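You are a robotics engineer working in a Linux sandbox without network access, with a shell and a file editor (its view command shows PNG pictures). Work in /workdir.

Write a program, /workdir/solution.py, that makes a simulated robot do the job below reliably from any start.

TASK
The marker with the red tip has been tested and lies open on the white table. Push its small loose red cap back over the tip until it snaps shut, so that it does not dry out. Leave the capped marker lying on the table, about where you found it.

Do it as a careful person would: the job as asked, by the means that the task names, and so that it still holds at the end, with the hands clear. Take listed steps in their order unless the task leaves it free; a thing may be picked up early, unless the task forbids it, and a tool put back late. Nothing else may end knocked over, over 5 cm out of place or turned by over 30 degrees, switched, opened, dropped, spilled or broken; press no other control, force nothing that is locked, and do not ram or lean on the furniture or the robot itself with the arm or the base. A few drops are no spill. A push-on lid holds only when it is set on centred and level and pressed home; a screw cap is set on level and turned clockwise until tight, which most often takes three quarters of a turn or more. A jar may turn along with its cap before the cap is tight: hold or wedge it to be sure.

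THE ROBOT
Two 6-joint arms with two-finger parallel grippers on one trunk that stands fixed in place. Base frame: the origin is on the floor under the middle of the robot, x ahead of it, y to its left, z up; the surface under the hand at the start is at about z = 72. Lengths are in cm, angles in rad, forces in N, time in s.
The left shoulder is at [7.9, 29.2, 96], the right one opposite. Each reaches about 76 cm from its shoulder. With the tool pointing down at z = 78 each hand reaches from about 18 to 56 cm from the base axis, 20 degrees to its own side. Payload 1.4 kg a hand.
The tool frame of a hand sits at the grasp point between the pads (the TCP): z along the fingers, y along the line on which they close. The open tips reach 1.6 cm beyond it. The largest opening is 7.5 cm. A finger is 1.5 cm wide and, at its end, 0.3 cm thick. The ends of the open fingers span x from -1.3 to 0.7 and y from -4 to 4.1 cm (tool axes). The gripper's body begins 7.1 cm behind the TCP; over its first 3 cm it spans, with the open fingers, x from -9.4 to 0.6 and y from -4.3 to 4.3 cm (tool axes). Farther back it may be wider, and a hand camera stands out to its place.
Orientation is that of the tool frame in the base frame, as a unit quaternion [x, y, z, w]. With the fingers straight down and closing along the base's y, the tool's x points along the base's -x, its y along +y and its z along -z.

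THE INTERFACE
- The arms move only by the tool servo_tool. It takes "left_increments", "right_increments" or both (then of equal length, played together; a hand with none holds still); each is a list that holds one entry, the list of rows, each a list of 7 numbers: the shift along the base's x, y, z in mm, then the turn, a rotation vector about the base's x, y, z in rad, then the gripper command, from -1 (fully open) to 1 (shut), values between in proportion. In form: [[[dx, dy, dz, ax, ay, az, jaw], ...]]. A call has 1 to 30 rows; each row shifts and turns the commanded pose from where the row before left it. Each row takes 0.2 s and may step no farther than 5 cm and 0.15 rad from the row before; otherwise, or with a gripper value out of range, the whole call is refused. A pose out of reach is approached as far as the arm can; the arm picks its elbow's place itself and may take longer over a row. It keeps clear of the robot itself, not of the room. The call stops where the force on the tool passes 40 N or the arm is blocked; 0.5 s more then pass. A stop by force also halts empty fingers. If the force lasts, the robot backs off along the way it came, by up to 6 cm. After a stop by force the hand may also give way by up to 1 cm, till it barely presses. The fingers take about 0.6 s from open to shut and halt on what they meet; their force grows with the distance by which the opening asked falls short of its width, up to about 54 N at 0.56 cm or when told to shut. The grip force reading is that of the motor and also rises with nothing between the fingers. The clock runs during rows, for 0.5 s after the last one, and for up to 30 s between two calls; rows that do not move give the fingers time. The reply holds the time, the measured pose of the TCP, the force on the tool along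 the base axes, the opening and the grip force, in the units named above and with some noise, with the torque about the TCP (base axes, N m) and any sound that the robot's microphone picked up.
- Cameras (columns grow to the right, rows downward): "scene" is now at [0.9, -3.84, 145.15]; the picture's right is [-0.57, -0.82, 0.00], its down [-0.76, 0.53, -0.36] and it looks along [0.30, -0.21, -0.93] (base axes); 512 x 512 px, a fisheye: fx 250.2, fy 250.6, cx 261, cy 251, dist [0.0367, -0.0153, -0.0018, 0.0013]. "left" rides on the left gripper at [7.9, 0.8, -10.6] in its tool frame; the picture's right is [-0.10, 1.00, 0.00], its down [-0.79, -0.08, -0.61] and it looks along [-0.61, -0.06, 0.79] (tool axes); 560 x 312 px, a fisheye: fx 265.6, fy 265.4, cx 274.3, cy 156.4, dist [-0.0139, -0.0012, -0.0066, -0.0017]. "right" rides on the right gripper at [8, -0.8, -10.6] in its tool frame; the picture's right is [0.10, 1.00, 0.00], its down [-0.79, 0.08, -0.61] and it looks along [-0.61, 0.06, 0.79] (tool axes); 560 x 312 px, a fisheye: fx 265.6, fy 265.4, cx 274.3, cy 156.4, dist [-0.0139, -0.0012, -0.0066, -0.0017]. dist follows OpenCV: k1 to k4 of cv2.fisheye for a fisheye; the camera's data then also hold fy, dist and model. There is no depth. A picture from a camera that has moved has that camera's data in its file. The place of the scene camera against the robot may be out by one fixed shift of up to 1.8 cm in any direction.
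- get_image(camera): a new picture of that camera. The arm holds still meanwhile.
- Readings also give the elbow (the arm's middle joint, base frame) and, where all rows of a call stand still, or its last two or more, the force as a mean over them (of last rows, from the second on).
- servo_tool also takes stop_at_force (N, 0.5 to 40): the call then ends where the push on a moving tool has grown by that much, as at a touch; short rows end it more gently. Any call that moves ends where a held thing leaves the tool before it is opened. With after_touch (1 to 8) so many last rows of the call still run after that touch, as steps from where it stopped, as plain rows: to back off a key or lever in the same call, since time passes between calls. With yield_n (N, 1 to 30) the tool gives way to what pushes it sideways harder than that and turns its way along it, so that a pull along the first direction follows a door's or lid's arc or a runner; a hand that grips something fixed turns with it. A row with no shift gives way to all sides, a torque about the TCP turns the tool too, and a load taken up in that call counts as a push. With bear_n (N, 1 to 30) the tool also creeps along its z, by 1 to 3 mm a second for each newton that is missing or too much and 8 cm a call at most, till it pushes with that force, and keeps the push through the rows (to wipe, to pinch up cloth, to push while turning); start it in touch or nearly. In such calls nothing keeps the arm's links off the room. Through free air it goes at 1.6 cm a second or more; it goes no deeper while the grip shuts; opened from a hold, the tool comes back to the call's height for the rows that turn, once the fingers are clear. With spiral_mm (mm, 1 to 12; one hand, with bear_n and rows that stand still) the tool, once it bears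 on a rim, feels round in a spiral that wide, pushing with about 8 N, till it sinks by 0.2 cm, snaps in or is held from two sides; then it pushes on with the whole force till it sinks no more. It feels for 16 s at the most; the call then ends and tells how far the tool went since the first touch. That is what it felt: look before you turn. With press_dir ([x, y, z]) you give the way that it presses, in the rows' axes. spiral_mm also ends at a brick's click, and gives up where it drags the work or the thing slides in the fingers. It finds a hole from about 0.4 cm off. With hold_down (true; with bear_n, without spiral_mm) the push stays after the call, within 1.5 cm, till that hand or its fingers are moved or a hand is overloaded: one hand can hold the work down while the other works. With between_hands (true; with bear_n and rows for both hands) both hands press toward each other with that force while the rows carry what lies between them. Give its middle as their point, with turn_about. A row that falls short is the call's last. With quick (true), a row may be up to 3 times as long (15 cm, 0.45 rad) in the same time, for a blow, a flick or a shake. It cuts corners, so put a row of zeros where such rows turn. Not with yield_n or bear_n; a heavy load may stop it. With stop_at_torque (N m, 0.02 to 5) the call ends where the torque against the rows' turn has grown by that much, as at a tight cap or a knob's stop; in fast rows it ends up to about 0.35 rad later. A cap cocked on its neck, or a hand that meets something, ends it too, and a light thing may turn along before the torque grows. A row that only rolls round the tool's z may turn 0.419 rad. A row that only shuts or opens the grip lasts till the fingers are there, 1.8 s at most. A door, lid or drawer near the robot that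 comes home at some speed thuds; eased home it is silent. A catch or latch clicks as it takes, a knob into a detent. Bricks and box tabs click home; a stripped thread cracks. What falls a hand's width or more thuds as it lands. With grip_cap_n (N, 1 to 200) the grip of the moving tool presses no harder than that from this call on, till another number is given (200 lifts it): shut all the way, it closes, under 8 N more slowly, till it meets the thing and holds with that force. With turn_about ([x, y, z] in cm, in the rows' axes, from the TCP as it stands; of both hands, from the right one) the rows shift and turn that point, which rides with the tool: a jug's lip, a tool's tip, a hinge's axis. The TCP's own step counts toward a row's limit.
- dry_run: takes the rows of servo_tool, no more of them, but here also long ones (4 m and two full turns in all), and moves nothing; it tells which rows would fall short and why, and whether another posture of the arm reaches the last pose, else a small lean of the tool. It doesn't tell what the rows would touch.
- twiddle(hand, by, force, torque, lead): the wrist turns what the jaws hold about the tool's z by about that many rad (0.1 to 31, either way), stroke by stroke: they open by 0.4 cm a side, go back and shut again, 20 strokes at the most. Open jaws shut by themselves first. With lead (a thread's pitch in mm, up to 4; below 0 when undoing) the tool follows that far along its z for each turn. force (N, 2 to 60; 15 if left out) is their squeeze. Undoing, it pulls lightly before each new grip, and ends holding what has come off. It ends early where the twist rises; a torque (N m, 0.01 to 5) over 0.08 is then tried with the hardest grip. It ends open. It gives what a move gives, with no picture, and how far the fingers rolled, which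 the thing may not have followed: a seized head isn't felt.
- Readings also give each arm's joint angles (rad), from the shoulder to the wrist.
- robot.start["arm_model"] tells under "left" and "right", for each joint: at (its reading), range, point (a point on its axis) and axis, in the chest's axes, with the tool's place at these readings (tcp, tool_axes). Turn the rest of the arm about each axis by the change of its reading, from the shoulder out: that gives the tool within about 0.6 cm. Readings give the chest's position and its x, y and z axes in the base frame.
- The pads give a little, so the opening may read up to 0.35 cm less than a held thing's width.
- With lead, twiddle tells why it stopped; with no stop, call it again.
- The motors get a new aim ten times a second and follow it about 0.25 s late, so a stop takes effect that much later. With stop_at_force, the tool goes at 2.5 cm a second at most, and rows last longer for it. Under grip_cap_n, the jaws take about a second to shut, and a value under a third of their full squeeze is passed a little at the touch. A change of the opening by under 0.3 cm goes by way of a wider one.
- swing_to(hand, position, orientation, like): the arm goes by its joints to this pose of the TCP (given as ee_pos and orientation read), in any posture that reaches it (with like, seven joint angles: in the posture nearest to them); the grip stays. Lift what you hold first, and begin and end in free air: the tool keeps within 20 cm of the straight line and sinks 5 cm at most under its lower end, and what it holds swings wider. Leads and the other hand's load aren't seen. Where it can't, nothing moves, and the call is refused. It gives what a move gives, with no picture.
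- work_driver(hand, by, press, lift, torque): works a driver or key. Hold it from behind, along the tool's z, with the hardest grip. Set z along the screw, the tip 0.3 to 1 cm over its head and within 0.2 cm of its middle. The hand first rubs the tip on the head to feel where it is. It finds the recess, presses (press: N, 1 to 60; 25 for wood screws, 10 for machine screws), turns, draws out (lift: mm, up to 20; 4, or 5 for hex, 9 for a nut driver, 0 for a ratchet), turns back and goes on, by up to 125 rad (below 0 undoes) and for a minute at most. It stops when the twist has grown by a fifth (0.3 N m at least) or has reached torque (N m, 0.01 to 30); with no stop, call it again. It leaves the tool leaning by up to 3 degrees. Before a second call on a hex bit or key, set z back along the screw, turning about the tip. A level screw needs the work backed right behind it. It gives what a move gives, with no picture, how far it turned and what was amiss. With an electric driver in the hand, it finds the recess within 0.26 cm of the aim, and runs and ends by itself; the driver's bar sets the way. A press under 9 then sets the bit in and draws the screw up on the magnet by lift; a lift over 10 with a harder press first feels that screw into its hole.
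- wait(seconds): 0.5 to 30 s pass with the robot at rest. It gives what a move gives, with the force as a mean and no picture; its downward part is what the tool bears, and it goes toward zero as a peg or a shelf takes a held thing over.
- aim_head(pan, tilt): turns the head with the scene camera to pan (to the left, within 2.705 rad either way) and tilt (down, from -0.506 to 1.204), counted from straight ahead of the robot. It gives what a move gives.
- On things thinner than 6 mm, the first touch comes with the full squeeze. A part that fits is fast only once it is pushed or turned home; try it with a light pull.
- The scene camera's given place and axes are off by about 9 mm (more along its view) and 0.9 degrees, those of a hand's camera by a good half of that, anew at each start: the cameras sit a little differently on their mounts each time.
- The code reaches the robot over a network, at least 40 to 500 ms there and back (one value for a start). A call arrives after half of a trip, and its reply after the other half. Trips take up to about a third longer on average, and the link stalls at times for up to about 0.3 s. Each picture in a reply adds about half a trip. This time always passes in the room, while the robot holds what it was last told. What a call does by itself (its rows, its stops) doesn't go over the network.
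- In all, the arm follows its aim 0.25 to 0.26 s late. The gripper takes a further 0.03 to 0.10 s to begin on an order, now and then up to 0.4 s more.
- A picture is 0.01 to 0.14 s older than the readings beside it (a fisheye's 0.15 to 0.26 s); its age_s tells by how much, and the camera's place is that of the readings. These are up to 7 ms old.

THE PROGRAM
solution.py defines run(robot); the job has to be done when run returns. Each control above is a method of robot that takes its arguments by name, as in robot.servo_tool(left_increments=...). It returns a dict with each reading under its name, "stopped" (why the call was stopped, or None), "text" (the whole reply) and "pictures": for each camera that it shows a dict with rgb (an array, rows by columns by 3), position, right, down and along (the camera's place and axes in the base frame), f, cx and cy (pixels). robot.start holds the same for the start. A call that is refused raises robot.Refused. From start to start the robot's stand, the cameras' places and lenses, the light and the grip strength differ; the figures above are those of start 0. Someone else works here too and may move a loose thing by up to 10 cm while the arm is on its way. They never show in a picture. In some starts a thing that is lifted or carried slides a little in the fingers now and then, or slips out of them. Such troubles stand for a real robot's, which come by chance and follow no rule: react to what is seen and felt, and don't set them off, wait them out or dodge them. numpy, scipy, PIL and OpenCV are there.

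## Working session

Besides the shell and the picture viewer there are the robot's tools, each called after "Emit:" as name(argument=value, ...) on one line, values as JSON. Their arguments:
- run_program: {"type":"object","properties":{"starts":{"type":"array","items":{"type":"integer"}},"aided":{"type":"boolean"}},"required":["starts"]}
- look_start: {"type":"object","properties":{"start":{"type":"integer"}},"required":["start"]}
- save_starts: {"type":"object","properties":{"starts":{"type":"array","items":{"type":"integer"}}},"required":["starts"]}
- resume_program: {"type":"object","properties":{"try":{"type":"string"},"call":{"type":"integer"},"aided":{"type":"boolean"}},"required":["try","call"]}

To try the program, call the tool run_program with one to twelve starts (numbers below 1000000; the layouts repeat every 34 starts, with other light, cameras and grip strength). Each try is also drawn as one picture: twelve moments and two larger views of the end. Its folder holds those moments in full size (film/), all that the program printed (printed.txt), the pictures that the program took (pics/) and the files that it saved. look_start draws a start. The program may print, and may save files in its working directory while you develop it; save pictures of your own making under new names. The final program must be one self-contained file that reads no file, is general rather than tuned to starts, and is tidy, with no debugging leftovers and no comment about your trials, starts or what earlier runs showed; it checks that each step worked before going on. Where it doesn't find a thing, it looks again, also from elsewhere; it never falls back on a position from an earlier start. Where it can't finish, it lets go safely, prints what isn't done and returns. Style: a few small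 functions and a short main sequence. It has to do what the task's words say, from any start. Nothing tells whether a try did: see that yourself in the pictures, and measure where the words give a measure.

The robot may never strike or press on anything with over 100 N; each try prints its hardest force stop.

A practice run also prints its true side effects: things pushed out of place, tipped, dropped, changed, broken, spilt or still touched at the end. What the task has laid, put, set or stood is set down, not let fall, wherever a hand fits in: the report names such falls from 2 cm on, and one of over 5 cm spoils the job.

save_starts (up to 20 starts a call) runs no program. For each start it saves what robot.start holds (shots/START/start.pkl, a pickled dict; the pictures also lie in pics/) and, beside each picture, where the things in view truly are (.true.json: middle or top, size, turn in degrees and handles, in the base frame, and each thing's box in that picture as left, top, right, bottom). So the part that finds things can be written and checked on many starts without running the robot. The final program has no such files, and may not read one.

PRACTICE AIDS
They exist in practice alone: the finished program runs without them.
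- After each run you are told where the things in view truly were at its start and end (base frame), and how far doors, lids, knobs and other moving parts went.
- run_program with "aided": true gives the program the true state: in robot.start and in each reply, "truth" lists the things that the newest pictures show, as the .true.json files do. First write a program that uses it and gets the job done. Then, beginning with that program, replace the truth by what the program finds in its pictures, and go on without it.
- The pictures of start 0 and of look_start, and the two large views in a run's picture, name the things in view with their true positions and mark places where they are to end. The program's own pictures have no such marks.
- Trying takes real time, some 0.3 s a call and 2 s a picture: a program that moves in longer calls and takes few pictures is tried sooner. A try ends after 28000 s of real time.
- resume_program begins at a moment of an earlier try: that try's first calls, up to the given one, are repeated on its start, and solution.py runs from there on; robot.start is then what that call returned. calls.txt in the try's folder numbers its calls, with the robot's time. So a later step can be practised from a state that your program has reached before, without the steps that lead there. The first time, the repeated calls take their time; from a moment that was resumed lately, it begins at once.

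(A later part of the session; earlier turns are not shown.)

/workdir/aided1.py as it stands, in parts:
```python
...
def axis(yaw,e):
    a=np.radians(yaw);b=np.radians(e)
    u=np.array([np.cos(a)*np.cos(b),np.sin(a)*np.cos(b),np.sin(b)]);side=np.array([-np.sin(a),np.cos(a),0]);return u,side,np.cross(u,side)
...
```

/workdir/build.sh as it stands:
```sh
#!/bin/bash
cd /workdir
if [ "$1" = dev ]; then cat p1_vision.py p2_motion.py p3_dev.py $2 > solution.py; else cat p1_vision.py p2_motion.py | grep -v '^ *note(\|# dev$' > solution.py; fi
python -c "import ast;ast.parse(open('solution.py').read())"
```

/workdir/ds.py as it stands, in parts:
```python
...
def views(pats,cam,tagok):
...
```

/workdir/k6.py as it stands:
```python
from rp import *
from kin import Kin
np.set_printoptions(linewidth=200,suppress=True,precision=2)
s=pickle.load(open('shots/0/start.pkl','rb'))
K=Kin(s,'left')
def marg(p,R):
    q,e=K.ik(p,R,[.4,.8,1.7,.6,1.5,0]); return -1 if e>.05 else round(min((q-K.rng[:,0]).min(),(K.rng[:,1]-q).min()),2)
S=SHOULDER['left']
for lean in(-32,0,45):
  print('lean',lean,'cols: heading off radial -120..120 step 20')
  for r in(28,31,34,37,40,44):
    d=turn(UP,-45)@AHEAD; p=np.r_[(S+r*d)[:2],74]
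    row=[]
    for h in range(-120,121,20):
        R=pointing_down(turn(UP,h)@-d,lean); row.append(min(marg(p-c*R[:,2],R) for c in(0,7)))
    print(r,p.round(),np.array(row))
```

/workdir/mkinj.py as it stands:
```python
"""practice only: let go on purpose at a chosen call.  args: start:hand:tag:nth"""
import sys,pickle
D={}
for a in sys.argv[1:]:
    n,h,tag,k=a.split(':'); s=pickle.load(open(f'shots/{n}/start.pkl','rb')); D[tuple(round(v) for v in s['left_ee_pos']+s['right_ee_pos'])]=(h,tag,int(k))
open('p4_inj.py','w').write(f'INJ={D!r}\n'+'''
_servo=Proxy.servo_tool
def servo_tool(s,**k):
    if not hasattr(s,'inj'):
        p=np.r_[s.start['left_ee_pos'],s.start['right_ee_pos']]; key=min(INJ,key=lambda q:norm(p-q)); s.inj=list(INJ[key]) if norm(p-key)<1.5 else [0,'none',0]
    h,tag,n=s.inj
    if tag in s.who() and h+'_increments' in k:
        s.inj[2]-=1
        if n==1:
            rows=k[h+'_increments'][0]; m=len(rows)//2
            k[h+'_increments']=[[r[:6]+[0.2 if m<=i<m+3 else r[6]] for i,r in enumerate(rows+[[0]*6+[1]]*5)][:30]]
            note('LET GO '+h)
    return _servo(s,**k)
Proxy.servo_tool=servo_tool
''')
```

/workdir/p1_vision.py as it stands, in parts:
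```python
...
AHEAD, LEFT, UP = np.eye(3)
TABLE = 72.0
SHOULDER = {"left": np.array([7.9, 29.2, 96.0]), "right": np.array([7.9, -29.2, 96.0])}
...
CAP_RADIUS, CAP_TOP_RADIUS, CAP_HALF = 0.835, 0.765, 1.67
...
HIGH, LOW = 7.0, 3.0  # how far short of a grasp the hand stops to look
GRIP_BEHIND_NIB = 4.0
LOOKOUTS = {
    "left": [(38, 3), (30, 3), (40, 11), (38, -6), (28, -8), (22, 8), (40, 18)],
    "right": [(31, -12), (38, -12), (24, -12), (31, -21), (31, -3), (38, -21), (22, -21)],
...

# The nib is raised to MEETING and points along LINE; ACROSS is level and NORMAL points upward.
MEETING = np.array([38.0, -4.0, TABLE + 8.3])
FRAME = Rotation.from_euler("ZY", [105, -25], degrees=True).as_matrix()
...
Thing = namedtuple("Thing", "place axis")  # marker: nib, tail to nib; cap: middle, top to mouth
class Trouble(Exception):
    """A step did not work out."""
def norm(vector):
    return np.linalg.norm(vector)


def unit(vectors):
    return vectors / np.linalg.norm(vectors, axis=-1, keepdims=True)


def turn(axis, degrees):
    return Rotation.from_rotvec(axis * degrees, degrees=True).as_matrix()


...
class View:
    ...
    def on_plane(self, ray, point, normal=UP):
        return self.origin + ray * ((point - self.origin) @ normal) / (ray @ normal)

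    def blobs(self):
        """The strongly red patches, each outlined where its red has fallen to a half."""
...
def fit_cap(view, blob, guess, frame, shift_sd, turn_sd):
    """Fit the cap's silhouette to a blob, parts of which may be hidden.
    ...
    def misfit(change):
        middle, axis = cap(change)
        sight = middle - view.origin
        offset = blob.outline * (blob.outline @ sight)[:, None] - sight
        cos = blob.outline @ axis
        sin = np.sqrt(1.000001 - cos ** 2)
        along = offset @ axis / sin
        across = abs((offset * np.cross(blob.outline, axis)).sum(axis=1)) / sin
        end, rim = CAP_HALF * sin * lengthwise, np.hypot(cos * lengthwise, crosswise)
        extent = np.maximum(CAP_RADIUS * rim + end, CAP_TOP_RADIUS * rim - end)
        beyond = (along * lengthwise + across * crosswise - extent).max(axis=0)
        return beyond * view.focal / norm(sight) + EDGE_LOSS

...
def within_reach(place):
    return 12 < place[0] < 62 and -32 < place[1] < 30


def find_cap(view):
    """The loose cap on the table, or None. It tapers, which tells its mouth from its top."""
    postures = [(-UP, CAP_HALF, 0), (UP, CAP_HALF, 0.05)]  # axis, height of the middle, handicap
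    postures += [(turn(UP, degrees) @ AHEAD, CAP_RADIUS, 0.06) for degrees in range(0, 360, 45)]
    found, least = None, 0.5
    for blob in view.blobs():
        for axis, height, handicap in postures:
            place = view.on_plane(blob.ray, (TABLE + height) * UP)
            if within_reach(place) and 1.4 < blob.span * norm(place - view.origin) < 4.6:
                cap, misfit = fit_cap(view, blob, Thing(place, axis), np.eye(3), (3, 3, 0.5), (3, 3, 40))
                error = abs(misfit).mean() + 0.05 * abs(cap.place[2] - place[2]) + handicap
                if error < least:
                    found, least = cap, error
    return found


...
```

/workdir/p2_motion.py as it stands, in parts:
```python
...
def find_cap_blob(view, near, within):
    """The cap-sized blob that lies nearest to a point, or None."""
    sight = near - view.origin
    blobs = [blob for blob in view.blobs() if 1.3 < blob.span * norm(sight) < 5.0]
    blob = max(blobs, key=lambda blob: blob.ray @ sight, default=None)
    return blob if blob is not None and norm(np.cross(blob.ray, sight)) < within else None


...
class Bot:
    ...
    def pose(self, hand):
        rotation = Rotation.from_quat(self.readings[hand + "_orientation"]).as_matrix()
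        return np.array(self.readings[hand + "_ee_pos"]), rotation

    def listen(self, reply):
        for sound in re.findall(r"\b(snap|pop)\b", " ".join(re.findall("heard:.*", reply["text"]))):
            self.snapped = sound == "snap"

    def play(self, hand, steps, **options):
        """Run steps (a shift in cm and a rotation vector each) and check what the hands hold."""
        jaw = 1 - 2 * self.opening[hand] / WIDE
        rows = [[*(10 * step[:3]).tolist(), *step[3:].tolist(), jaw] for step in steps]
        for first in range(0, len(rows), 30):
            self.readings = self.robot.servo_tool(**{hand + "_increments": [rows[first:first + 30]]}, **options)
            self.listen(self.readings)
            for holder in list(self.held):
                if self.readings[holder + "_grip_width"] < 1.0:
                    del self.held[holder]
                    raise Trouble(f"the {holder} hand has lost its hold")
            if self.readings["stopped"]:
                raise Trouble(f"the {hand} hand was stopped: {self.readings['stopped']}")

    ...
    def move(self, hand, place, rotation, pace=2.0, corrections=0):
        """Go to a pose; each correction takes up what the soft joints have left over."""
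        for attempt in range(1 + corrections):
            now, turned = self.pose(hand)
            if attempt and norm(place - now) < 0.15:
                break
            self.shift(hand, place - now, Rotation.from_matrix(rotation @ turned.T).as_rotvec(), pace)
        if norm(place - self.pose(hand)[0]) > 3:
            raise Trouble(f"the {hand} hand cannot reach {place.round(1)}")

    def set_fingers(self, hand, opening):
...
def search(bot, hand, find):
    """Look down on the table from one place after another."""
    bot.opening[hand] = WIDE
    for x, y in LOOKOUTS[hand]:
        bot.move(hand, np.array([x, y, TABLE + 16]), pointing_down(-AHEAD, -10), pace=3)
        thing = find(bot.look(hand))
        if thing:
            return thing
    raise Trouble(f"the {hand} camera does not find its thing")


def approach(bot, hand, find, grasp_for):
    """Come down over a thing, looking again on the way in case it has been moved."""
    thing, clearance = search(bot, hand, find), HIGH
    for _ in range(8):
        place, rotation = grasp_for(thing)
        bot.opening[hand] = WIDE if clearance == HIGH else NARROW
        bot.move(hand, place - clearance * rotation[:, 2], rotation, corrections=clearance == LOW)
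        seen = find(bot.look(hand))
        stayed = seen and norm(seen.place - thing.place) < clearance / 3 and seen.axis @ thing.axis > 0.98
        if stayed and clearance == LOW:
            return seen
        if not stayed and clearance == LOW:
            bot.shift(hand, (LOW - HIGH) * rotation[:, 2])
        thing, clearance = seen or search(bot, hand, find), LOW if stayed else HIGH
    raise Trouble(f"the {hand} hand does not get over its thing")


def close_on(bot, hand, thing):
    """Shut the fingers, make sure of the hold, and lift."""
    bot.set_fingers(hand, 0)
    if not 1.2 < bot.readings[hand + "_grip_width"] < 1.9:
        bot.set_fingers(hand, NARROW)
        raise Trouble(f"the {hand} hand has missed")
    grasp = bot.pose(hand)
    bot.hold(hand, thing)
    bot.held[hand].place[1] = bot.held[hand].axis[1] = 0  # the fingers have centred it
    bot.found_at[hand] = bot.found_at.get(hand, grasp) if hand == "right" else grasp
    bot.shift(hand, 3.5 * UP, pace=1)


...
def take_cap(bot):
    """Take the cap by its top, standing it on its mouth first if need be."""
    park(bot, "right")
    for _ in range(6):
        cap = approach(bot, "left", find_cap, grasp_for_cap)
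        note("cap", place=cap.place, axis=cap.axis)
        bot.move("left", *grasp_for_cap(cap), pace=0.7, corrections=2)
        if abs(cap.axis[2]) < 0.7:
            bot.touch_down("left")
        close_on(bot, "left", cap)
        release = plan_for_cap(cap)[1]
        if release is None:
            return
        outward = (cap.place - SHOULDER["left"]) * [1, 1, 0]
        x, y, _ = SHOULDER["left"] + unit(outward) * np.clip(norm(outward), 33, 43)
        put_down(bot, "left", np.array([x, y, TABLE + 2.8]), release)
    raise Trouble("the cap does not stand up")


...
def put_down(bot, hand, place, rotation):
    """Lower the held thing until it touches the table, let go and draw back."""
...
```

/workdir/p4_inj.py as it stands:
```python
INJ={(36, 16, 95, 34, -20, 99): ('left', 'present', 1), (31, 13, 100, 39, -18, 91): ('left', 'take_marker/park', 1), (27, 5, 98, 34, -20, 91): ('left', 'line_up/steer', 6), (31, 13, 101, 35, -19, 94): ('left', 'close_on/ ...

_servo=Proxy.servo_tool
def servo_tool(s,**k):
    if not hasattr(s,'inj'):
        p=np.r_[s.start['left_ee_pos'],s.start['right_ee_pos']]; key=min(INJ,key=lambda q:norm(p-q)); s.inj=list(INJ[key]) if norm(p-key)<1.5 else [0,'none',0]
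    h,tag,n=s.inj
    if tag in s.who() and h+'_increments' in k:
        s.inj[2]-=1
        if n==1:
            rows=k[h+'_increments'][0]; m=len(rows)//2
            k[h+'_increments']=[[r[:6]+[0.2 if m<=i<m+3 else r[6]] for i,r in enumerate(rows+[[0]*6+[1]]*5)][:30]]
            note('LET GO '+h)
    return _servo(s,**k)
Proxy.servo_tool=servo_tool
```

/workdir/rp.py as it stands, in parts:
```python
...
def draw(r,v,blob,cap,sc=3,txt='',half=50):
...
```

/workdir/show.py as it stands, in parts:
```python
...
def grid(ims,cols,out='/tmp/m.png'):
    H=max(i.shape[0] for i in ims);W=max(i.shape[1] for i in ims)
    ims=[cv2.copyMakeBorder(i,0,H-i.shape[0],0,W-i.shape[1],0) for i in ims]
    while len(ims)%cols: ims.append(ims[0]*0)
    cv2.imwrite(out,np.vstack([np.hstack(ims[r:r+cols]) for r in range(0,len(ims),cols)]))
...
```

View /tmp/m.png

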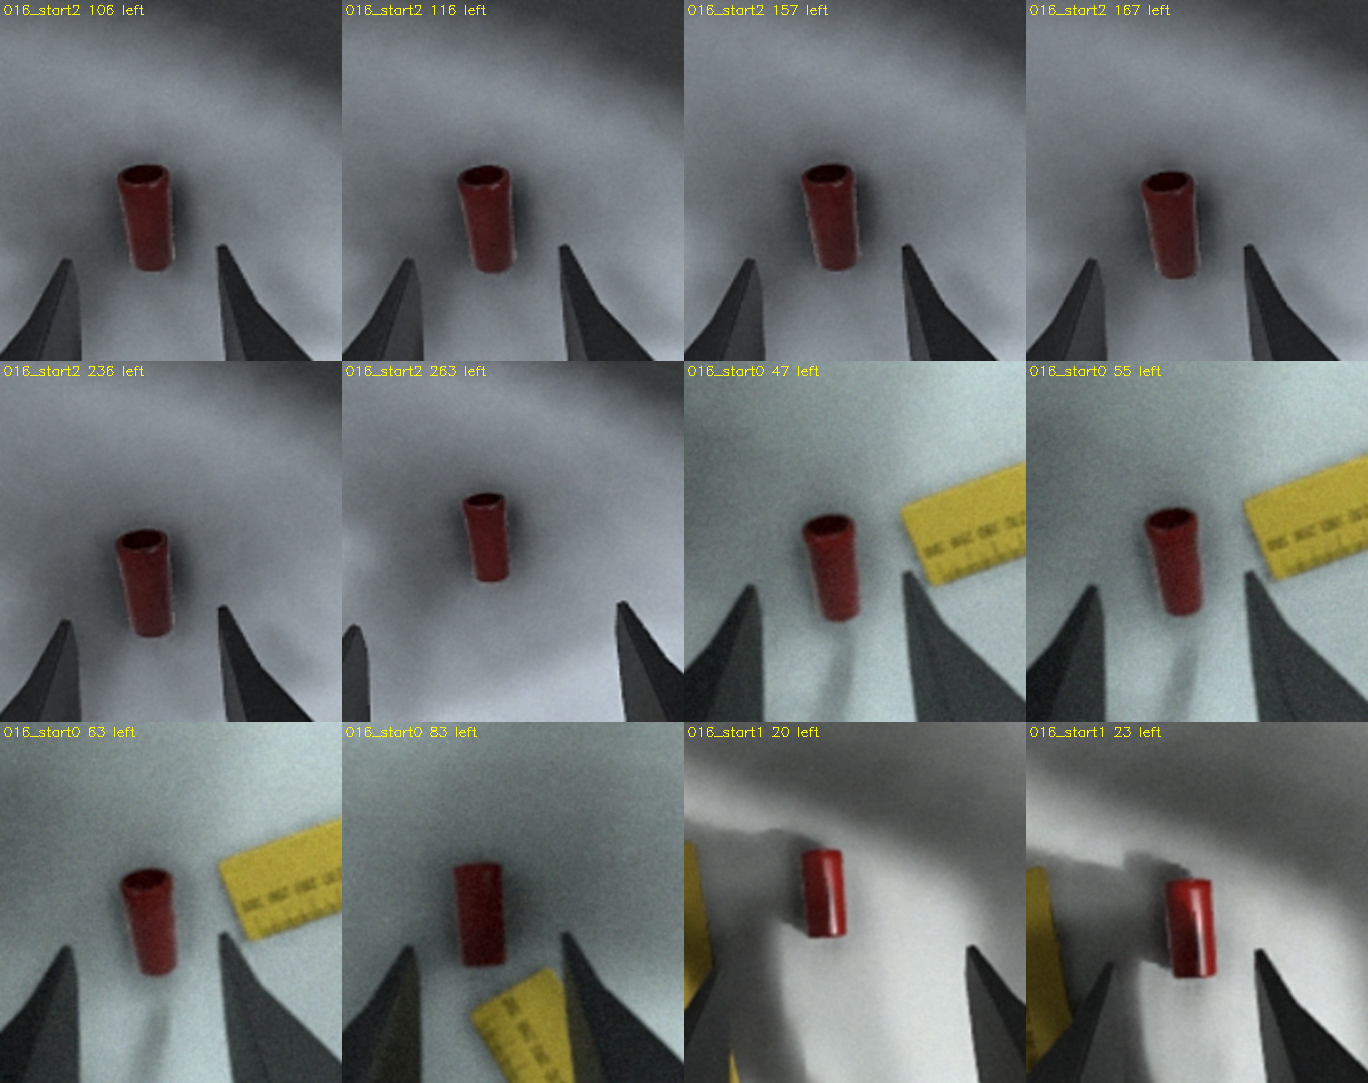

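```bash
cd /workdir && cat ds.py; sed -i 's/sin = np.sqrt(1.000001 - cos \*\* 2)/sin = np.sqrt(np.maximum(1 - cos ** 2, 1e-6))/' p1_vision.py; cat t8.py
```

```text
"""dataset of views (calibrated) from logs and plain run folders"""
from rp import *
import json,os
def views(pats,cam,tagok):
    for pat in pats:
      for n,L in load(pat):
        b=Bot(Fake(L))
        for i,x in enumerate(L):
            if 'cam' not in x or x['cam']!=cam: continue
            if x['state'][cam+'_grip_width']>7.3 and len(b.open_pictures[cam])<6: b.open_pictures[cam].append(x['pictures'][cam]); b.calibrate(cam)
            if not tagok(x['tag']): continue
            b.readings=x['state']; (p,Q),(o,ax)=b.pose(cam),b.mount[cam]
            yield f'{n} {i+1}',x,View(x['pictures'][cam],p+Q@o,ax@Q.T)
def plain(pat,cam,maxn=999):
    for f in sorted(glob.glob(f'runs/{pat}/pics/*_{cam}.png')):
        if not 0<int(os.path.basename(f)[:3])<=maxn: continue
        j=json.load(open(f[:-3]+'json')); j['rgb']=cv2.imread(f)[...,::-1]
        yield f[5:],j,View(j,np.array(j['position']),np.array([j['right'],j['down'],j['along']]))
from ds import *
rows=[]
for n,x,v in views(['012*','013*','014*'],'left',lambda t:'approach' in t):
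    c0=np.array(x['T']['c']['centre']); b=find_cap_blob(v,c0,3)
    if b is None: continue
    p=v.on_plane(b.ray,73.67*UP); e=[]
    for ax in(-UP,UP):
        cap,mis=fit_cap(v,b,Thing(p,ax),np.eye(3),(3,3,.5),(3,3,40)); e+=[abs(mis).mean(),cap.place[2]-73.67,np.degrees(np.arccos(abs(cap.axis[2])))]
    rows.append([norm(p-v.origin),*e])
R=np.array(rows); np.set_printoptions(suppress=True,linewidth=150)
for lo,hi in((0,16.5),(16.5,22),(22,50)):
    r=R[(R[:,0]>lo)&(R[:,0]<hi)]; r=np.c_[r,r[:,4]-r[:,1]]; print(len(r)); print(np.percentile(r,[0,10,50,90,100],axis=0).round(2))
```

```bash
cd /workdir && cat > t9.py <<'E'
from ds import *
ims=[]
want={'016_start2 106','016_start2 157','016_start2 167','016_start2 236','016_start2 263','016_start2 227','016_start0 47','016_start0 55','016_start0 83','016_start1 23','016_start2 84','016_start2 64'}
for n,x,v in views(['016*'],'left',lambda t:'approach' in t):
    if n not in want: continue
    c0=np.array(x['T']['c']['centre']); b=find_cap_blob(v,c0,3)
    res=[]
    P=[(-UP, CAP_HALF, 0), (UP, CAP_HALF, 0.05)]+[(turn(UP, d) @ AHEAD, CAP_RADIUS, 0.06) for d in range(0, 360, 45)]
    for ax,h,hc in P:
        p=v.on_plane(b.ray,(TABLE+h)*UP)
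        cap,mis=fit_cap(v,b,Thing(p,ax),np.eye(3),(3,3,.5),(3,3,40)); res.append((abs(mis).mean()+0.05*abs(cap.place[2]-p[2])+hc,cap))
    res.sort(key=lambda r:r[0]); print(n,round(b.span*norm(p-v.origin),2),[(round(e,2),c.axis.round(1).tolist()) for e,c in res[:5]])
    ims.append(draw(x,v,b,res[0][1],3,n))
grid(ims,4)
E
python t9.py
```

```text
016_start0 47 3.55 [(np.float64(0.52), [-1.0, 0.3, 0.0]), (np.float64(0.52), [-1.0, 0.3, 0.0]), (np.float64(0.52), [-1.0, 0.3, 0.0]), (np.float64(0.52), [-1.0, 0.3, 0.0]), (np.float64(0.72), [1.0, -0.3, -0.0])]
016_start0 55 3.57 [(np.float64(0.55), [-1.0, 0.3, 0.1]), (np.float64(0.55), [-1.0, 0.3, 0.1]), (np.float64(0.55), [-1.0, 0.3, 0.1]), (np.float64(0.55), [-1.0, 0.3, 0.1]), (np.float64(0.76), [1.0, -0.2, -0.0])]
016_start0 83 3.58 [(np.float64(0.35), [-0.4, -0.9, -0.0]), (np.float64(0.35), [-0.4, -0.9, -0.0]), (np.float64(0.36), [-0.4, -0.9, 0.1]), (np.float64(0.36), [-0.4, -0.9, 0.1]), (np.float64(0.46), [0.4, 0.9, -0.1])]
016_start1 23 3.56 [(np.float64(0.24), [-0.1, -1.0, -0.0]), (np.float64(0.25), [-0.1, -1.0, 0.0]), (np.float64(0.25), [-0.1, -1.0, 0.0]), (np.float64(0.25), [-0.1, -1.0, 0.0]), (np.float64(0.33), [0.1, 1.0, -0.0])]
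016_start2 64 3.62 [(np.float64(0.5), [-0.9, 0.4, 0.0]), (np.float64(0.5), [-0.9, 0.4, 0.0]), (np.float64(0.5), [-0.9, 0.4, 0.0]), (np.float64(0.5), [-0.9, 0.4, 0.0]), (np.float64(0.71), [0.9, -0.3, -0.0])]
016_start2 84 3.62 [(np.float64(0.34), [-0.7, -0.7, 0.0]), (np.float64(0.34), [-0.7, -0.7, 0.0]), (np.float64(0.34), [-0.7, -0.7, 0.0]), (np.float64(0.34), [-0.7, -0.7, 0.0]), (np.float64(0.46), [0.7, 0.7, -0.1])]
016_start2 106 3.59 [(np.float64(0.52), [-0.9, -0.4, 0.0]), (np.float64(0.52), [-0.9, -0.4, 0.0]), (np.float64(0.52), [-0.9, -0.4, 0.0]), (np.float64(0.52), [-0.9, -0.4, 0.0]), (np.float64(0.74), [0.9, 0.4, -0.0])]
016_start2 157 3.63 [(np.float64(0.61), [-0.9, -0.4, 0.0]), (np.float64(0.61), [-0.9, -0.4, 0.0]), (np.float64(0.61), [-0.9, -0.4, 0.0]), (np.float64(0.61), [-0.9, -0.4, 0.0]), (np.float64(0.85), [0.9, 0.4, -0.0])]
016_start2 167 3.58 [(np.float64(0.52), [-0.9, -0.4, 0.0]), (np.float64(0.52), [-0.9, -0.4, 0.0]), (np.float64(0.52), [-0.9, -0.4, 0.0]), (np.float64(0.52), [-0.9, -0.4, 0.0]), (np.float64(0.75), [0.9, 0.4, -0.0])]
016_start2 227 3.65 [(np.float64(0.57), [-0.9, -0.4, 0.1]), (np.float64(0.57), [-0.9, -0.4, 0.1]), (np.float64(0.58), [-0.9, -0.4, 0.1]), (np.float64(0.58), [-0.9, -0.4, 0.1]), (np.float64(0.66), [0.9, 0.4, -0.0])]
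016_start2 236 3.62 [(np.float64(0.55), [-0.9, -0.4, 0.0]), (np.float64(0.55), [-0.9, -0.4, 0.0]), (np.float64(0.55), [-0.9, -0.4, 0.0]), (np.float64(0.55), [-0.9, -0.4, 0.0]), (np.float64(0.76), [0.9, 0.4, -0.0])]
016_start2 263 3.69 [(np.float64(0.34), [-0.9, -0.4, 0.0]), (np.float64(0.34), [-0.9, -0.4, 0.0]), (np.float64(0.34), [-0.9, -0.4, 0.0]), (np.float64(0.34), [-0.9, -0.4, 0.0]), (np.float64(0.45), [0.9, 0.4, -0.0])]
```

View /tmp/m.png

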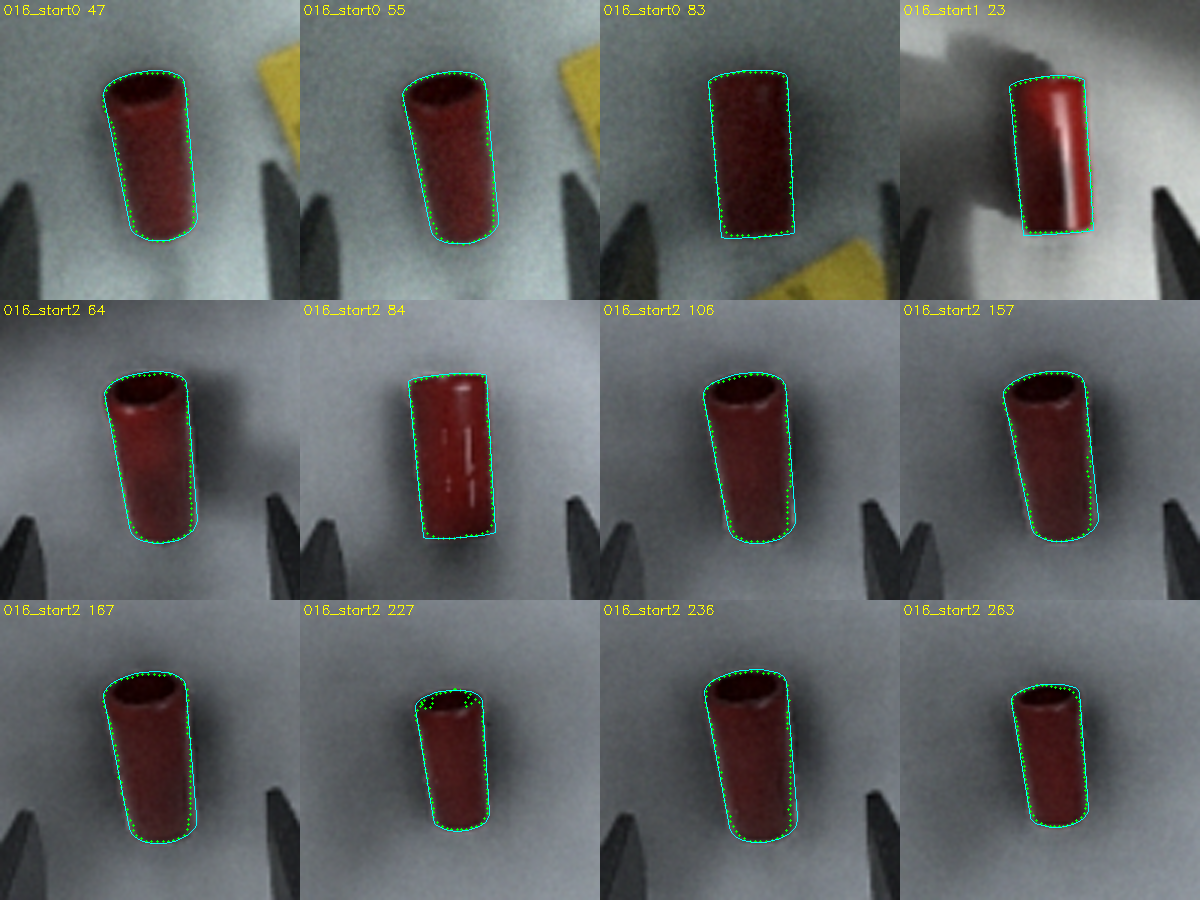

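```bash
cd /workdir && cat > t10.py <<'E'
from ds import *
T=[];F=[]
P=[(-UP, CAP_HALF, 0), (UP, CAP_HALF, 0.05)]+[(turn(UP, d) @ AHEAD, CAP_RADIUS, 0.06) for d in range(0, 360, 45)]
def best(v,b):
    res=[]
    for ax,h,hc in P:
        p=v.on_plane(b.ray,(TABLE+h)*UP)
        if within_reach(p) and 1.4<b.span*norm(p-v.origin)<4.6:
            cap,mis=fit_cap(v,b,Thing(p,ax),np.eye(3),(3,3,.5),(3,3,40)); res.append((abs(mis).mean()+0.05*abs(cap.place[2]-p[2])+hc,cap))
    return min(res,key=lambda r:r[0]) if res else None
for cam in('left','right'):
  for n,x,v in views(['016*','014*'],cam,lambda t:'search' in t or (cam=='left' and 'approach' in t)):
    if 'c' not in x['T']: continue
    c0=np.array(x['T']['c']['centre'])
    for b in v.blobs():
        r=best(v,b)
        if r is None: continue
        if norm((r[1].place-c0)[:2])<3: T.append(r[0])
        else: F.append((round(r[0],2),n,cam,r[1].place.round(1).tolist()))
print(len(T),np.percentile(T,[0,50,90,99,100]).round(2)); F.sort(); print(len(F)); print(*F[:14],sep='\n')
E
time python t10.py
```

```text
150 [0.13 0.26 1.08 1.68 1.85]
21
(np.float64(0.94), '014_start23 15', 'right', [33.9, 22.9, 72.6])
(np.float64(0.95), '014_start29 17', 'right', [36.2, 22.9, 72.9])
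(np.float64(1.05), '016_start1 49', 'right', [35.1, 20.1, 73.0])
(np.float64(1.09), '016_start0 17', 'right', [31.1, 21.2, 72.3])
(np.float64(1.1), '014_start18 15', 'right', [33.3, 19.8, 72.4])
(np.float64(1.1), '014_start22 15', 'right', [34.7, 22.4, 72.6])
(np.float64(1.15), '014_start25 16', 'right', [33.3, 18.5, 72.8])
(np.float64(1.19), '014_start21 16', 'right', [32.2, 20.3, 73.5])
(np.float64(1.21), '016_start2 15', 'right', [34.2, 20.4, 72.6])
(np.float64(1.22), '016_start2 129', 'left', [44.4, -16.1, 72.5])
(np.float64(1.24), '014_start26 17', 'right', [35.2, 24.9, 72.8])
(np.float64(1.25), '014_start18 4', 'left', [43.5, -15.2, 72.5])
(np.float64(1.26), '014_start28 9', 'left', [42.0, -13.0, 72.2])
(np.float64(1.27), '014_start27 17', 'right', [32.9, 21.8, 73.2])
real	0m34.304s
user	0m33.799s
sys	0m0.260s
```

```bash
cd /workdir && cat kin.py | head -60; cat k7.py
```

```text
import numpy as np
from scipy.spatial.transform import Rotation as Rot
J=[0,1,3,4,5,6]
class Kin:
    def __init__(s,start,h):
        m=start['arm_model'][h]; C=np.array(start['chest axes']).T; c=np.array(start['chest position'])
        s.at=np.array(m['at'])[J]; s.rng=np.array(m['range'])[J]
        s.pt=np.array(m['point'])[J]@C.T+c; s.ax=np.array(m['axis'])[J]@C.T; s.ax/=np.linalg.norm(s.ax,axis=1)[:,None]
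        s.tcp=C@m['tcp']+c; s.R=Rot.from_matrix(C@np.array(m['tool_axes']).T).as_matrix()
    def fk(s,q,jac=False):
        R=np.eye(3);t=np.zeros(3);A=[];P=[]
        for a,p,d in zip(s.ax,s.pt,q-s.at):
            A.append(R@a);P.append(R@p+t)
            r=Rot.from_rotvec(a*d).as_matrix(); t=t+R@(p-r@p); R=R@r
        x=R@s.tcp+t
        if jac:
            A=np.array(A);P=np.array(P)
            return x,R@s.R,np.vstack([np.cross(A,x-P).T,A.T]),P
        return x,R@s.R
    def ik(s,p,R,q0,it=40):
        q=np.array(q0,float);W=np.array([1,1,1,20,20,20.])
        for i in range(it):
            x,r,Jm,_=s.fk(q,True)
            e=np.r_[p-x,Rot.from_matrix(R@r.T).as_rotvec()]*W
            if np.linalg.norm(e)<1e-3:break
            Jm=Jm*W[:,None]
            d=np.linalg.solve(Jm.T@Jm+0.3*np.eye(6),Jm.T@e)
            q=np.clip(q+d/max(1,abs(d).max()/0.3),s.rng[:,0],s.rng[:,1])
        return q,np.linalg.norm(e)
exec(open('k6.py').read().split("for lean")[0])
for lean,hs in((0,(0,45,90)),(-32,(80,100,120,-80,-100,-120)),(45,(0,50,-50))):
  for r in(44,46,48,50,52,54):
    d=turn(UP,-45)@AHEAD; p=np.r_[(S+r*d)[:2],73.7]
    print(lean,r,[[marg(p-c*R[:,2],R) for c in(0,3,7)] for h in hs for R in [pointing_down(turn(UP,h)@-d,lean)]].__repr__().replace('np.float64',''))
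```

```bash
cd /workdir && python - <<'E'
def sub(f,a,b):
    s=open(f).read(); assert s.count(a)==1,(a,s.count(a)); open(f,'w').write(s.replace(a,b))
sub('p1_vision.py','found, least = None, 0.5','found, least = None, 0.8')
sub('p1_vision.py','''GRIP_BEHIND_NIB = 4.0
''','''GRIP_BEHIND_NIB = 4.0
WORK = {"left": "cap", "right": "marker"}
''')
sub('p1_vision.py','''
# The nib is raised''','''TURNING_SPOT = np.array([39.0, 2.0, TABLE + 2.8])  # here the left wrist has room to stand a cap up

# The nib is raised''')
sub('p2_motion.py','''        outward = (cap.place - SHOULDER["left"]) * [1, 1, 0]
        x, y, _ = SHOULDER["left"] + unit(outward) * np.clip(norm(outward), 33, 43)
        put_down(bot, "left", np.array([x, y, TABLE + 2.8]), release)
''','''        put_down(bot, "left", TURNING_SPOT, release)
''')
sub('p2_motion.py','''        for attempt in range(1 + corrections):
            now, turned = self.pose(hand)
            if attempt and norm(place - now) < 0.15:
                break
            self.shift(hand, place - now, Rotation.from_matrix(rotation @ turned.T).as_rotvec(), pace)
        if norm(place - self.pose(hand)[0]) > 3:
            raise Trouble(f"the {hand} hand cannot reach {place.round(1)}")
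''','''        shift, spin = self.way_to(hand, place, rotation)
        for _ in range(1 + corrections):
            self.shift(hand, shift, spin, pace)
            shift, spin = self.way_to(hand, place, rotation)
            if norm(shift) < 0.15:
                break
        if norm(shift) > 3 or norm(spin) > 0.3:
            raise Trouble(f"the {hand} hand cannot reach {place.round(1)}")
''')
sub('p2_motion.py','''    def listen(self, reply):''','''    def way_to(self, hand, place, rotation):
        now, turned = self.pose(hand)
        return place - now, Rotation.from_matrix(rotation @ turned.T).as_rotvec()

    def listen(self, reply):''')
sub('p2_motion.py','f"the {hand} camera does not find its thing"','f"the {WORK[hand]} is not found on the table"')
sub('p2_motion.py','f"the {hand} hand does not get over its thing"','f"the {hand} hand does not get over the {WORK[hand]}"')
sub('p2_motion.py','f"the {holder} hand has lost its hold"','f"the {holder} hand has lost the {WORK[holder]}"')
sub('p2_motion.py','f"the {hand} hand has missed"','f"the {hand} hand has missed the {WORK[hand]}"')
E
python - <<'E'
# largest rotation left over after a move in earlier runs is not logged; look for out-of-reach notes instead
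import glob,collections,re
C=collections.Counter()
for f in glob.glob('/workdir/runs/01[2346]*/notes.txt'):
    for l in open(f):
        if 'out of reach' in l: C[(f.split('/')[-2][:3],l.split()[1])]+=1
print(C)
E
```

```text
Counter({('016', 'take_cap/put_down/move/shift/servo_tool'): 16, ('016', 'take_cap/put_down/touch_down/servo_tool'): 4, ('016', 'take_cap/touch_down/servo_tool'): 1, ('016', 'take_cap/put_down/shift/servo_tool'): 1})
```

```bash
cd /workdir && ls shots | tr '\n' ' '; python mkinj.py 2:left:line_up/steer:2 0:right:present:1 1:right:put_down:1 3:left:present:1 4:left:slide_on:8 5:right:put_down:2 && ./build.sh dev p4_inj.py && head -c 600 p4_inj.py
```

```text
0 1 10 11 12 13 14 15 16 17 18 19 2 20 21 22 23 24 25 26 27 28 29 3 30 31 32 33 4 5 6 7 8 9 INJ={(27, 5, 98, 34, -20, 91): ('left', 'line_up/steer', 2), (36, 16, 95, 34, -20, 99): ('right', 'present', 1), (31, 13, 100, 39, -18, 91): ('right', 'put_down', 1), (31, 13, 101, 35, -19, 94): ('left', 'present', 1), (37, 13, 91, 29, -16, 101): ('left', 'slide_on', 8), (32, 11, 95, 35, -18, 96): ('right', 'put_down', 2)}

_servo=Proxy.servo_tool
def servo_tool(s,**k):
    if not hasattr(s,'inj'):
        p=np.r_[s.start['left_ee_pos'],s.start['right_ee_pos']]; key=min(INJ,key=lambda q:norm(p-q)); s.inj=list(INJ[key]) if norm(p-key)<1.5 else [0,'none',0]
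    h,tag,n=s.inj
    if tag in s.who(
```

Emit:
run_program(starts=[0,1,2,3,4,5], aided=true)

```text
start 0: the program ran to its end; ended at 201 s after 146 calls; force stops 0; side effects: none; picture: runs/017_start0/film.png
truly, at the start (base frame, cm): marker middle [31.4, -10.0, 72.8], turned -90.0 degrees; refill pot cap middle [40.5, -27.5, 77.2], turned -2.0 degrees; ruler middle [38.8, 24.0, 72.1], turned -88.0 degrees; marker cap middle [38.0, 4.0, 73.7], turned -90.0 degrees; ink refill pot middle [40.5, -27.5, 74.8], turned -2.0 degrees; refill pot cap middle [41.0, -35.5, 77.2], turned -16.0 degrees; ink refill pot middle [41.0, -35.5, 74.8], turned -16.0 degrees; refill pot cap middle [40.0, -43.5, 77.2], turned -32.0 degrees; ink refill pot middle [40.0, -43.5, 74.8], turned -32.0 degrees; paper strip middle [63.1, 22.6, 72.4], its own corners [[48.2, 27.2, 72.0], [48.3, 17.9, 73.8], [78.0, 18.2, 73.3], [77.9, 27.6, 72.0]], 100% lying open; marker cap middle [37.8, 51.8, 73.2], turned 178.0 degrees; marker cap middle [44.1, 51.8, 73.2], turned 2.0 degrees
truly, at the end (base frame, cm): marker middle [31.4, -10.2, 72.8], turned -89.0 degrees; marker cap middle [25.9, -10.3, 72.9], turned 90.0 degrees; refill pot cap middle [40.5, -27.5, 77.2], turned -2.0 degrees; ruler middle [38.8, 24.0, 72.1], turned -88.0 degrees; ink refill pot middle [40.5, -27.5, 74.8], turned -2.0 degrees; refill pot cap middle [41.0, -35.5, 77.2], turned -16.0 degrees; ink refill pot middle [41.0, -35.5, 74.8], turned -16.0 degrees; refill pot cap middle [40.0, -43.5, 77.2], turned -32.0 degrees; ink refill pot middle [40.0, -43.5, 74.8], turned -32.0 degrees; paper strip middle [63.1, 22.6, 72.4], its own corners [[48.2, 27.2, 72.0], [48.3, 17.9, 73.8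], [78.0, 18.2, 73.3], [77.9, 27.6, 72.0]], 100% lying open; marker cap middle [37.8, 51.8, 73.2], turned 178.0 degrees; marker cap middle [44.1, 51.8, 73.2], turned 2.0 degrees; marker middle [40.8, 56.7, 73.1], turned -2.0 degrees
Setback: the right hand has lost the marker.
The marker is capped and lies where it was found.

start 1: the program ran to its end; ended at 150 s after 125 calls; force stops 0; side effects: none; picture: runs/017_start1/film.png
truly, at the start (base frame, cm): marker middle [36.4, -10.0, 72.8], turned -90.0 degrees; refill pot cap middle [45.5, -27.5, 77.2], turned -2.0 degrees; ink refill pot middle [45.5, -27.5, 74.8], turned -2.0 degrees; refill pot cap middle [46.0, -35.5, 77.2], turned -16.0 degrees; ink refill pot middle [46.0, -35.5, 74.8], turned -16.0 degrees; marker cap middle [43.0, 4.0, 73.7], turned -90.0 degrees; refill pot cap middle [45.0, -43.5, 77.2], turned -32.0 degrees; ink refill pot middle [45.0, -43.5, 74.8], turned -32.0 degrees; ruler middle [43.8, 24.0, 72.1], turned -88.0 degrees
truly, at the end (base frame, cm): marker middle [36.7, -10.0, 72.8], turned -91.0 degrees; marker cap middle [31.1, -9.9, 72.9], turned 88.0 degrees; refill pot cap middle [45.5, -27.5, 77.2], turned -2.0 degrees; ink refill pot middle [45.5, -27.5, 74.8], turned -2.0 degrees; ruler middle [43.8, 24.0, 72.1], turned -88.0 degrees; refill pot cap middle [46.0, -35.5, 77.2], turned -16.0 degrees; ink refill pot middle [46.0, -35.5, 74.8], turned -16.0 degrees; refill pot cap middle [45.0, -43.5, 77.2], turned -32.0 degrees; ink refill pot middle [45.0, -43.5, 74.8], turned -32.0 degrees; paper strip middle [68.1, 22.6, 72.4], its own corners [[53.2, 27.2, 72.0], [53.3, 17.9, 73.8], [83.0, 18.2, 73.3], [82.9, 27.6, 72.0]], 100% lying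 open; marker cap middle [42.8, 51.8, 73.2], turned 178.0 degrees; marker cap middle [49.1, 51.8, 73.2], turned 2.0 degrees; marker middle [45.8, 56.7, 73.1], turned -2.0 degrees
Setback: the right hand has lost the marker.
The marker is capped and lies where it was found.

start 2: the program ran to its end; ended at 133 s after 90 calls; force stops 0; side effects: none; picture: runs/017_start2/film.png
truly, at the start (base frame, cm): marker middle [36.4, -15.0, 72.8], turned -90.0 degrees; refill pot cap middle [45.5, -32.5, 77.2], turned -2.0 degrees; ink refill pot middle [45.5, -32.5, 74.8], turned -2.0 degrees; refill pot cap middle [46.0, -40.5, 77.2], turned -16.0 degrees; marker cap middle [43.0, -1.0, 73.7], turned -90.0 degrees; ink refill pot middle [46.0, -40.5, 74.8], turned -16.0 degrees; refill pot cap middle [45.0, -48.5, 77.2], turned -32.0 degrees; ruler middle [43.8, 19.0, 72.1], turned -88.0 degrees; ink refill pot middle [45.0, -48.5, 74.8], turned -32.0 degrees
truly, at the end (base frame, cm): marker middle [36.3, -16.0, 72.8], turned -91.0 degrees; refill pot cap middle [45.5, -32.5, 77.2], turned -2.0 degrees; ruler middle [43.8, 19.0, 72.1], turned -88.0 degrees; ink refill pot middle [45.5, -32.5, 74.8], turned -2.0 degrees; refill pot cap middle [46.0, -40.5, 77.2], turned -16.0 degrees; ink refill pot middle [46.0, -40.5, 74.8], turned -16.0 degrees; marker cap middle [15.1, 3.1, 72.8], turned 79.0 degrees; refill pot cap middle [45.0, -48.5, 77.2], turned -32.0 degrees; ink refill pot middle [45.0, -48.5, 74.8], turned -32.0 degrees; marker cap middle [42.8, 46.8, 73.2], turned 178.0 degrees; marker cap middle [49.1, 46.8, 73.2], turned 2.0 degrees; paper strip middle [68.1, 17.6, 72.4], its own corners [[53.2, 22.2, 72.0], [53.3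, 12.9, 73.8], [83.0, 13.2, 73.3], [82.9, 22.6, 72.0]], 100% lying open; marker middle [45.8, 51.7, 73.1], turned -2.0 degrees; marker middle [42.8, 52.3, 73.1], turned 178.0 degrees; tray of untested markers middle [47.5, 52.0, 72.7], turned -90.0 degrees; marker middle [49.1, 52.3, 73.1], turned 2.0 degrees
Setback: the left hand has lost the cap.
Setback: the left hand cannot reach [38. -6. 88.].
Setback: the left hand cannot reach [38. -6. 88.].
Setback: the left hand cannot reach [38. -6. 88.].
Setback: the left hand cannot reach [38. -6. 88.].
Setback: the left hand cannot reach [38. -6. 88.].
Not done: capping the marker.

start 3: the program ran to its end; ended at 259 s after 187 calls; force stops 0; side effects: none; picture: runs/017_start3/film.png
truly, at the start (base frame, cm): marker middle [41.4, -10.0, 72.8], turned -90.0 degrees; refill pot cap middle [50.5, -27.5, 77.2], turned -2.0 degrees; ink refill pot middle [50.5, -27.5, 74.8], turned -2.0 degrees; refill pot cap middle [51.0, -35.5, 77.2], turned -16.0 degrees; ink refill pot middle [51.0, -35.5, 74.8], turned -16.0 degrees; refill pot cap middle [50.0, -43.5, 77.2], turned -32.0 degrees; marker cap middle [48.0, 4.0, 73.7], turned -90.0 degrees; ink refill pot middle [50.0, -43.5, 74.8], turned -32.0 degrees; ruler middle [48.8, 24.0, 72.1], turned -88.0 degrees
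truly, at the end (base frame, cm): marker middle [41.4, -9.7, 72.8], turned -91.0 degrees; marker cap middle [35.8, -9.7, 72.9], turned -90.0 degrees; refill pot cap middle [50.5, -27.5, 77.2], turned -2.0 degrees; ink refill pot middle [50.5, -27.5, 74.8], turned -2.0 degrees; ruler middle [48.8, 24.0, 72.1], turned -88.0 degrees; refill pot cap middle [51.0, -35.5, 77.2], turned -16.0 degrees; ink refill pot middle [51.0, -35.5, 74.8], turned -16.0 degrees; refill pot cap middle [50.0, -43.5, 77.2], turned -32.0 degrees; ink refill pot middle [50.0, -43.5, 74.8], turned -32.0 degrees; marker cap middle [47.8, 51.8, 73.2], turned 178.0 degrees; paper strip middle [73.1, 22.6, 72.4], its own corners [[58.2, 27.2, 72.0], [58.3, 17.9, 73.8], [88.0, 18.2, 73.3], [87.9, 27.6, 72.0]], 100% lying open; marker cap middle [54.1, 51.8, 73.2], turned 2.0 degrees
Setback: the left hand has lost the cap.
The marker is capped and lies where it was found.

start 4: the program ran to its end; ended at 130 s after 108 calls; force stops 0; side effects: none; picture: runs/017_start4/film.png
truly, at the start (base frame, cm): marker middle [31.4, -10.0, 72.8], turned -90.0 degrees; marker cap middle [38.0, 4.0, 73.7], turned -90.0 degrees; ruler middle [38.8, 24.0, 72.1], turned -88.0 degrees; refill pot cap middle [40.5, -27.5, 77.2], turned -2.0 degrees; ink refill pot middle [40.5, -27.5, 74.8], turned -2.0 degrees; refill pot cap middle [41.0, -35.5, 77.2], turned -16.0 degrees; paper strip middle [63.1, 22.6, 72.4], its own corners [[48.2, 27.2, 72.0], [48.3, 17.9, 73.8], [78.0, 18.2, 73.3], [77.9, 27.6, 72.0]], 100% lying open; ink refill pot middle [41.0, -35.5, 74.8], turned -16.0 degrees; refill pot cap middle [40.0, -43.5, 77.2], turned -32.0 degrees; ink refill pot middle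 [40.0, -43.5, 74.8], turned -32.0 degrees; marker cap middle [37.8, 51.8, 73.2], turned 178.0 degrees; marker cap middle [44.1, 51.8, 73.2], turned 2.0 degrees
truly, at the end (base frame, cm): marker middle [31.4, -9.9, 72.8], turned -90.0 degrees; marker cap middle [25.9, -9.9, 72.9], turned 90.0 degrees; refill pot cap middle [40.5, -27.5, 77.2], turned -2.0 degrees; ruler middle [38.8, 24.0, 72.1], turned -88.0 degrees; ink refill pot middle [40.5, -27.5, 74.8], turned -2.0 degrees; refill pot cap middle [41.0, -35.5, 77.2], turned -16.0 degrees; ink refill pot middle [41.0, -35.5, 74.8], turned -16.0 degrees; refill pot cap middle [40.0, -43.5, 77.2], turned -32.0 degrees; ink refill pot middle [40.0, -43.5, 74.8], turned -32.0 degrees; paper strip middle [63.1, 22.6, 72.4], its own corners [[48.2, 27.2, 72.0], [48.3, 17.9, 73.8], [78.0, 18.2, 73.3], [77.9, 27.6, 72.0]], 100% lying open; marker cap middle [37.8, 51.8, 73.2], turned 178.0 degrees; marker cap middle [44.1, 51.8, 73.2], turned 2.0 degrees; marker middle [40.8, 56.7, 73.1], turned -2.0 degrees
The marker is capped and lies where it was found.

start 5: the program ran to its end; ended at 136 s after 125 calls; force stops 0; side effects: none; picture: runs/017_start5/film.png
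truly, at the start (base frame, cm): marker middle [36.4, -10.0, 72.8], turned -90.0 degrees; refill pot cap middle [45.5, -27.5, 77.2], turned -2.0 degrees; ink refill pot middle [45.5, -27.5, 74.8], turned -2.0 degrees; marker cap middle [43.0, 4.0, 73.7], turned -90.0 degrees; refill pot cap middle [46.0, -35.5, 77.2], turned -16.0 degrees; ruler middle [43.8, 24.0, 72.1], turned -88.0 degrees; ink refill pot middle [46.0, -35.5, 74.8], turned -16.0 degrees; refill pot cap middle [45.0, -43.5, 77.2], turned -32.0 degrees; ink refill pot middle [45.0, -43.5, 74.8], turned -32.0 degrees; paper strip middle [68.1, 22.6, 72.4], its own corners [[53.2, 27.2, 72.0], [53.3, 17.9, 73.8], [83.0, 18.2, 73.3], [82.9, 27.6, 72.0]], 100% lying open
truly, at the end (base frame, cm): marker middle [36.8, -9.5, 72.8], turned -90.0 degrees; marker cap middle [31.2, -9.5, 72.9], turned 90.0 degrees; refill pot cap middle [45.5, -27.5, 77.2], turned -2.0 degrees; ink refill pot middle [45.5, -27.5, 74.8], turned -2.0 degrees; ruler middle [43.8, 24.0, 72.1], turned -88.0 degrees; refill pot cap middle [46.0, -35.5, 77.2], turned -16.0 degrees; ink refill pot middle [46.0, -35.5, 74.8], turned -16.0 degrees; refill pot cap middle [45.0, -43.5, 77.2], turned -32.0 degrees; ink refill pot middle [45.0, -43.5, 74.8], turned -32.0 degrees; paper strip middle [68.1, 22.6, 72.4], its own corners [[53.2, 27.2, 72.0], [53.3, 17.9, 73.8], [83.0, 18.2, 73.3], [82.9, 27.6, 72.0]], 100% lying open; marker cap middle [42.8, 51.8, 73.2], turned 178.0 degrees; marker cap middle [49.1, 51.8, 73.2], turned 2.0 degrees
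Setback: the right hand has lost the marker.
The marker is capped and lies where it was found.
```

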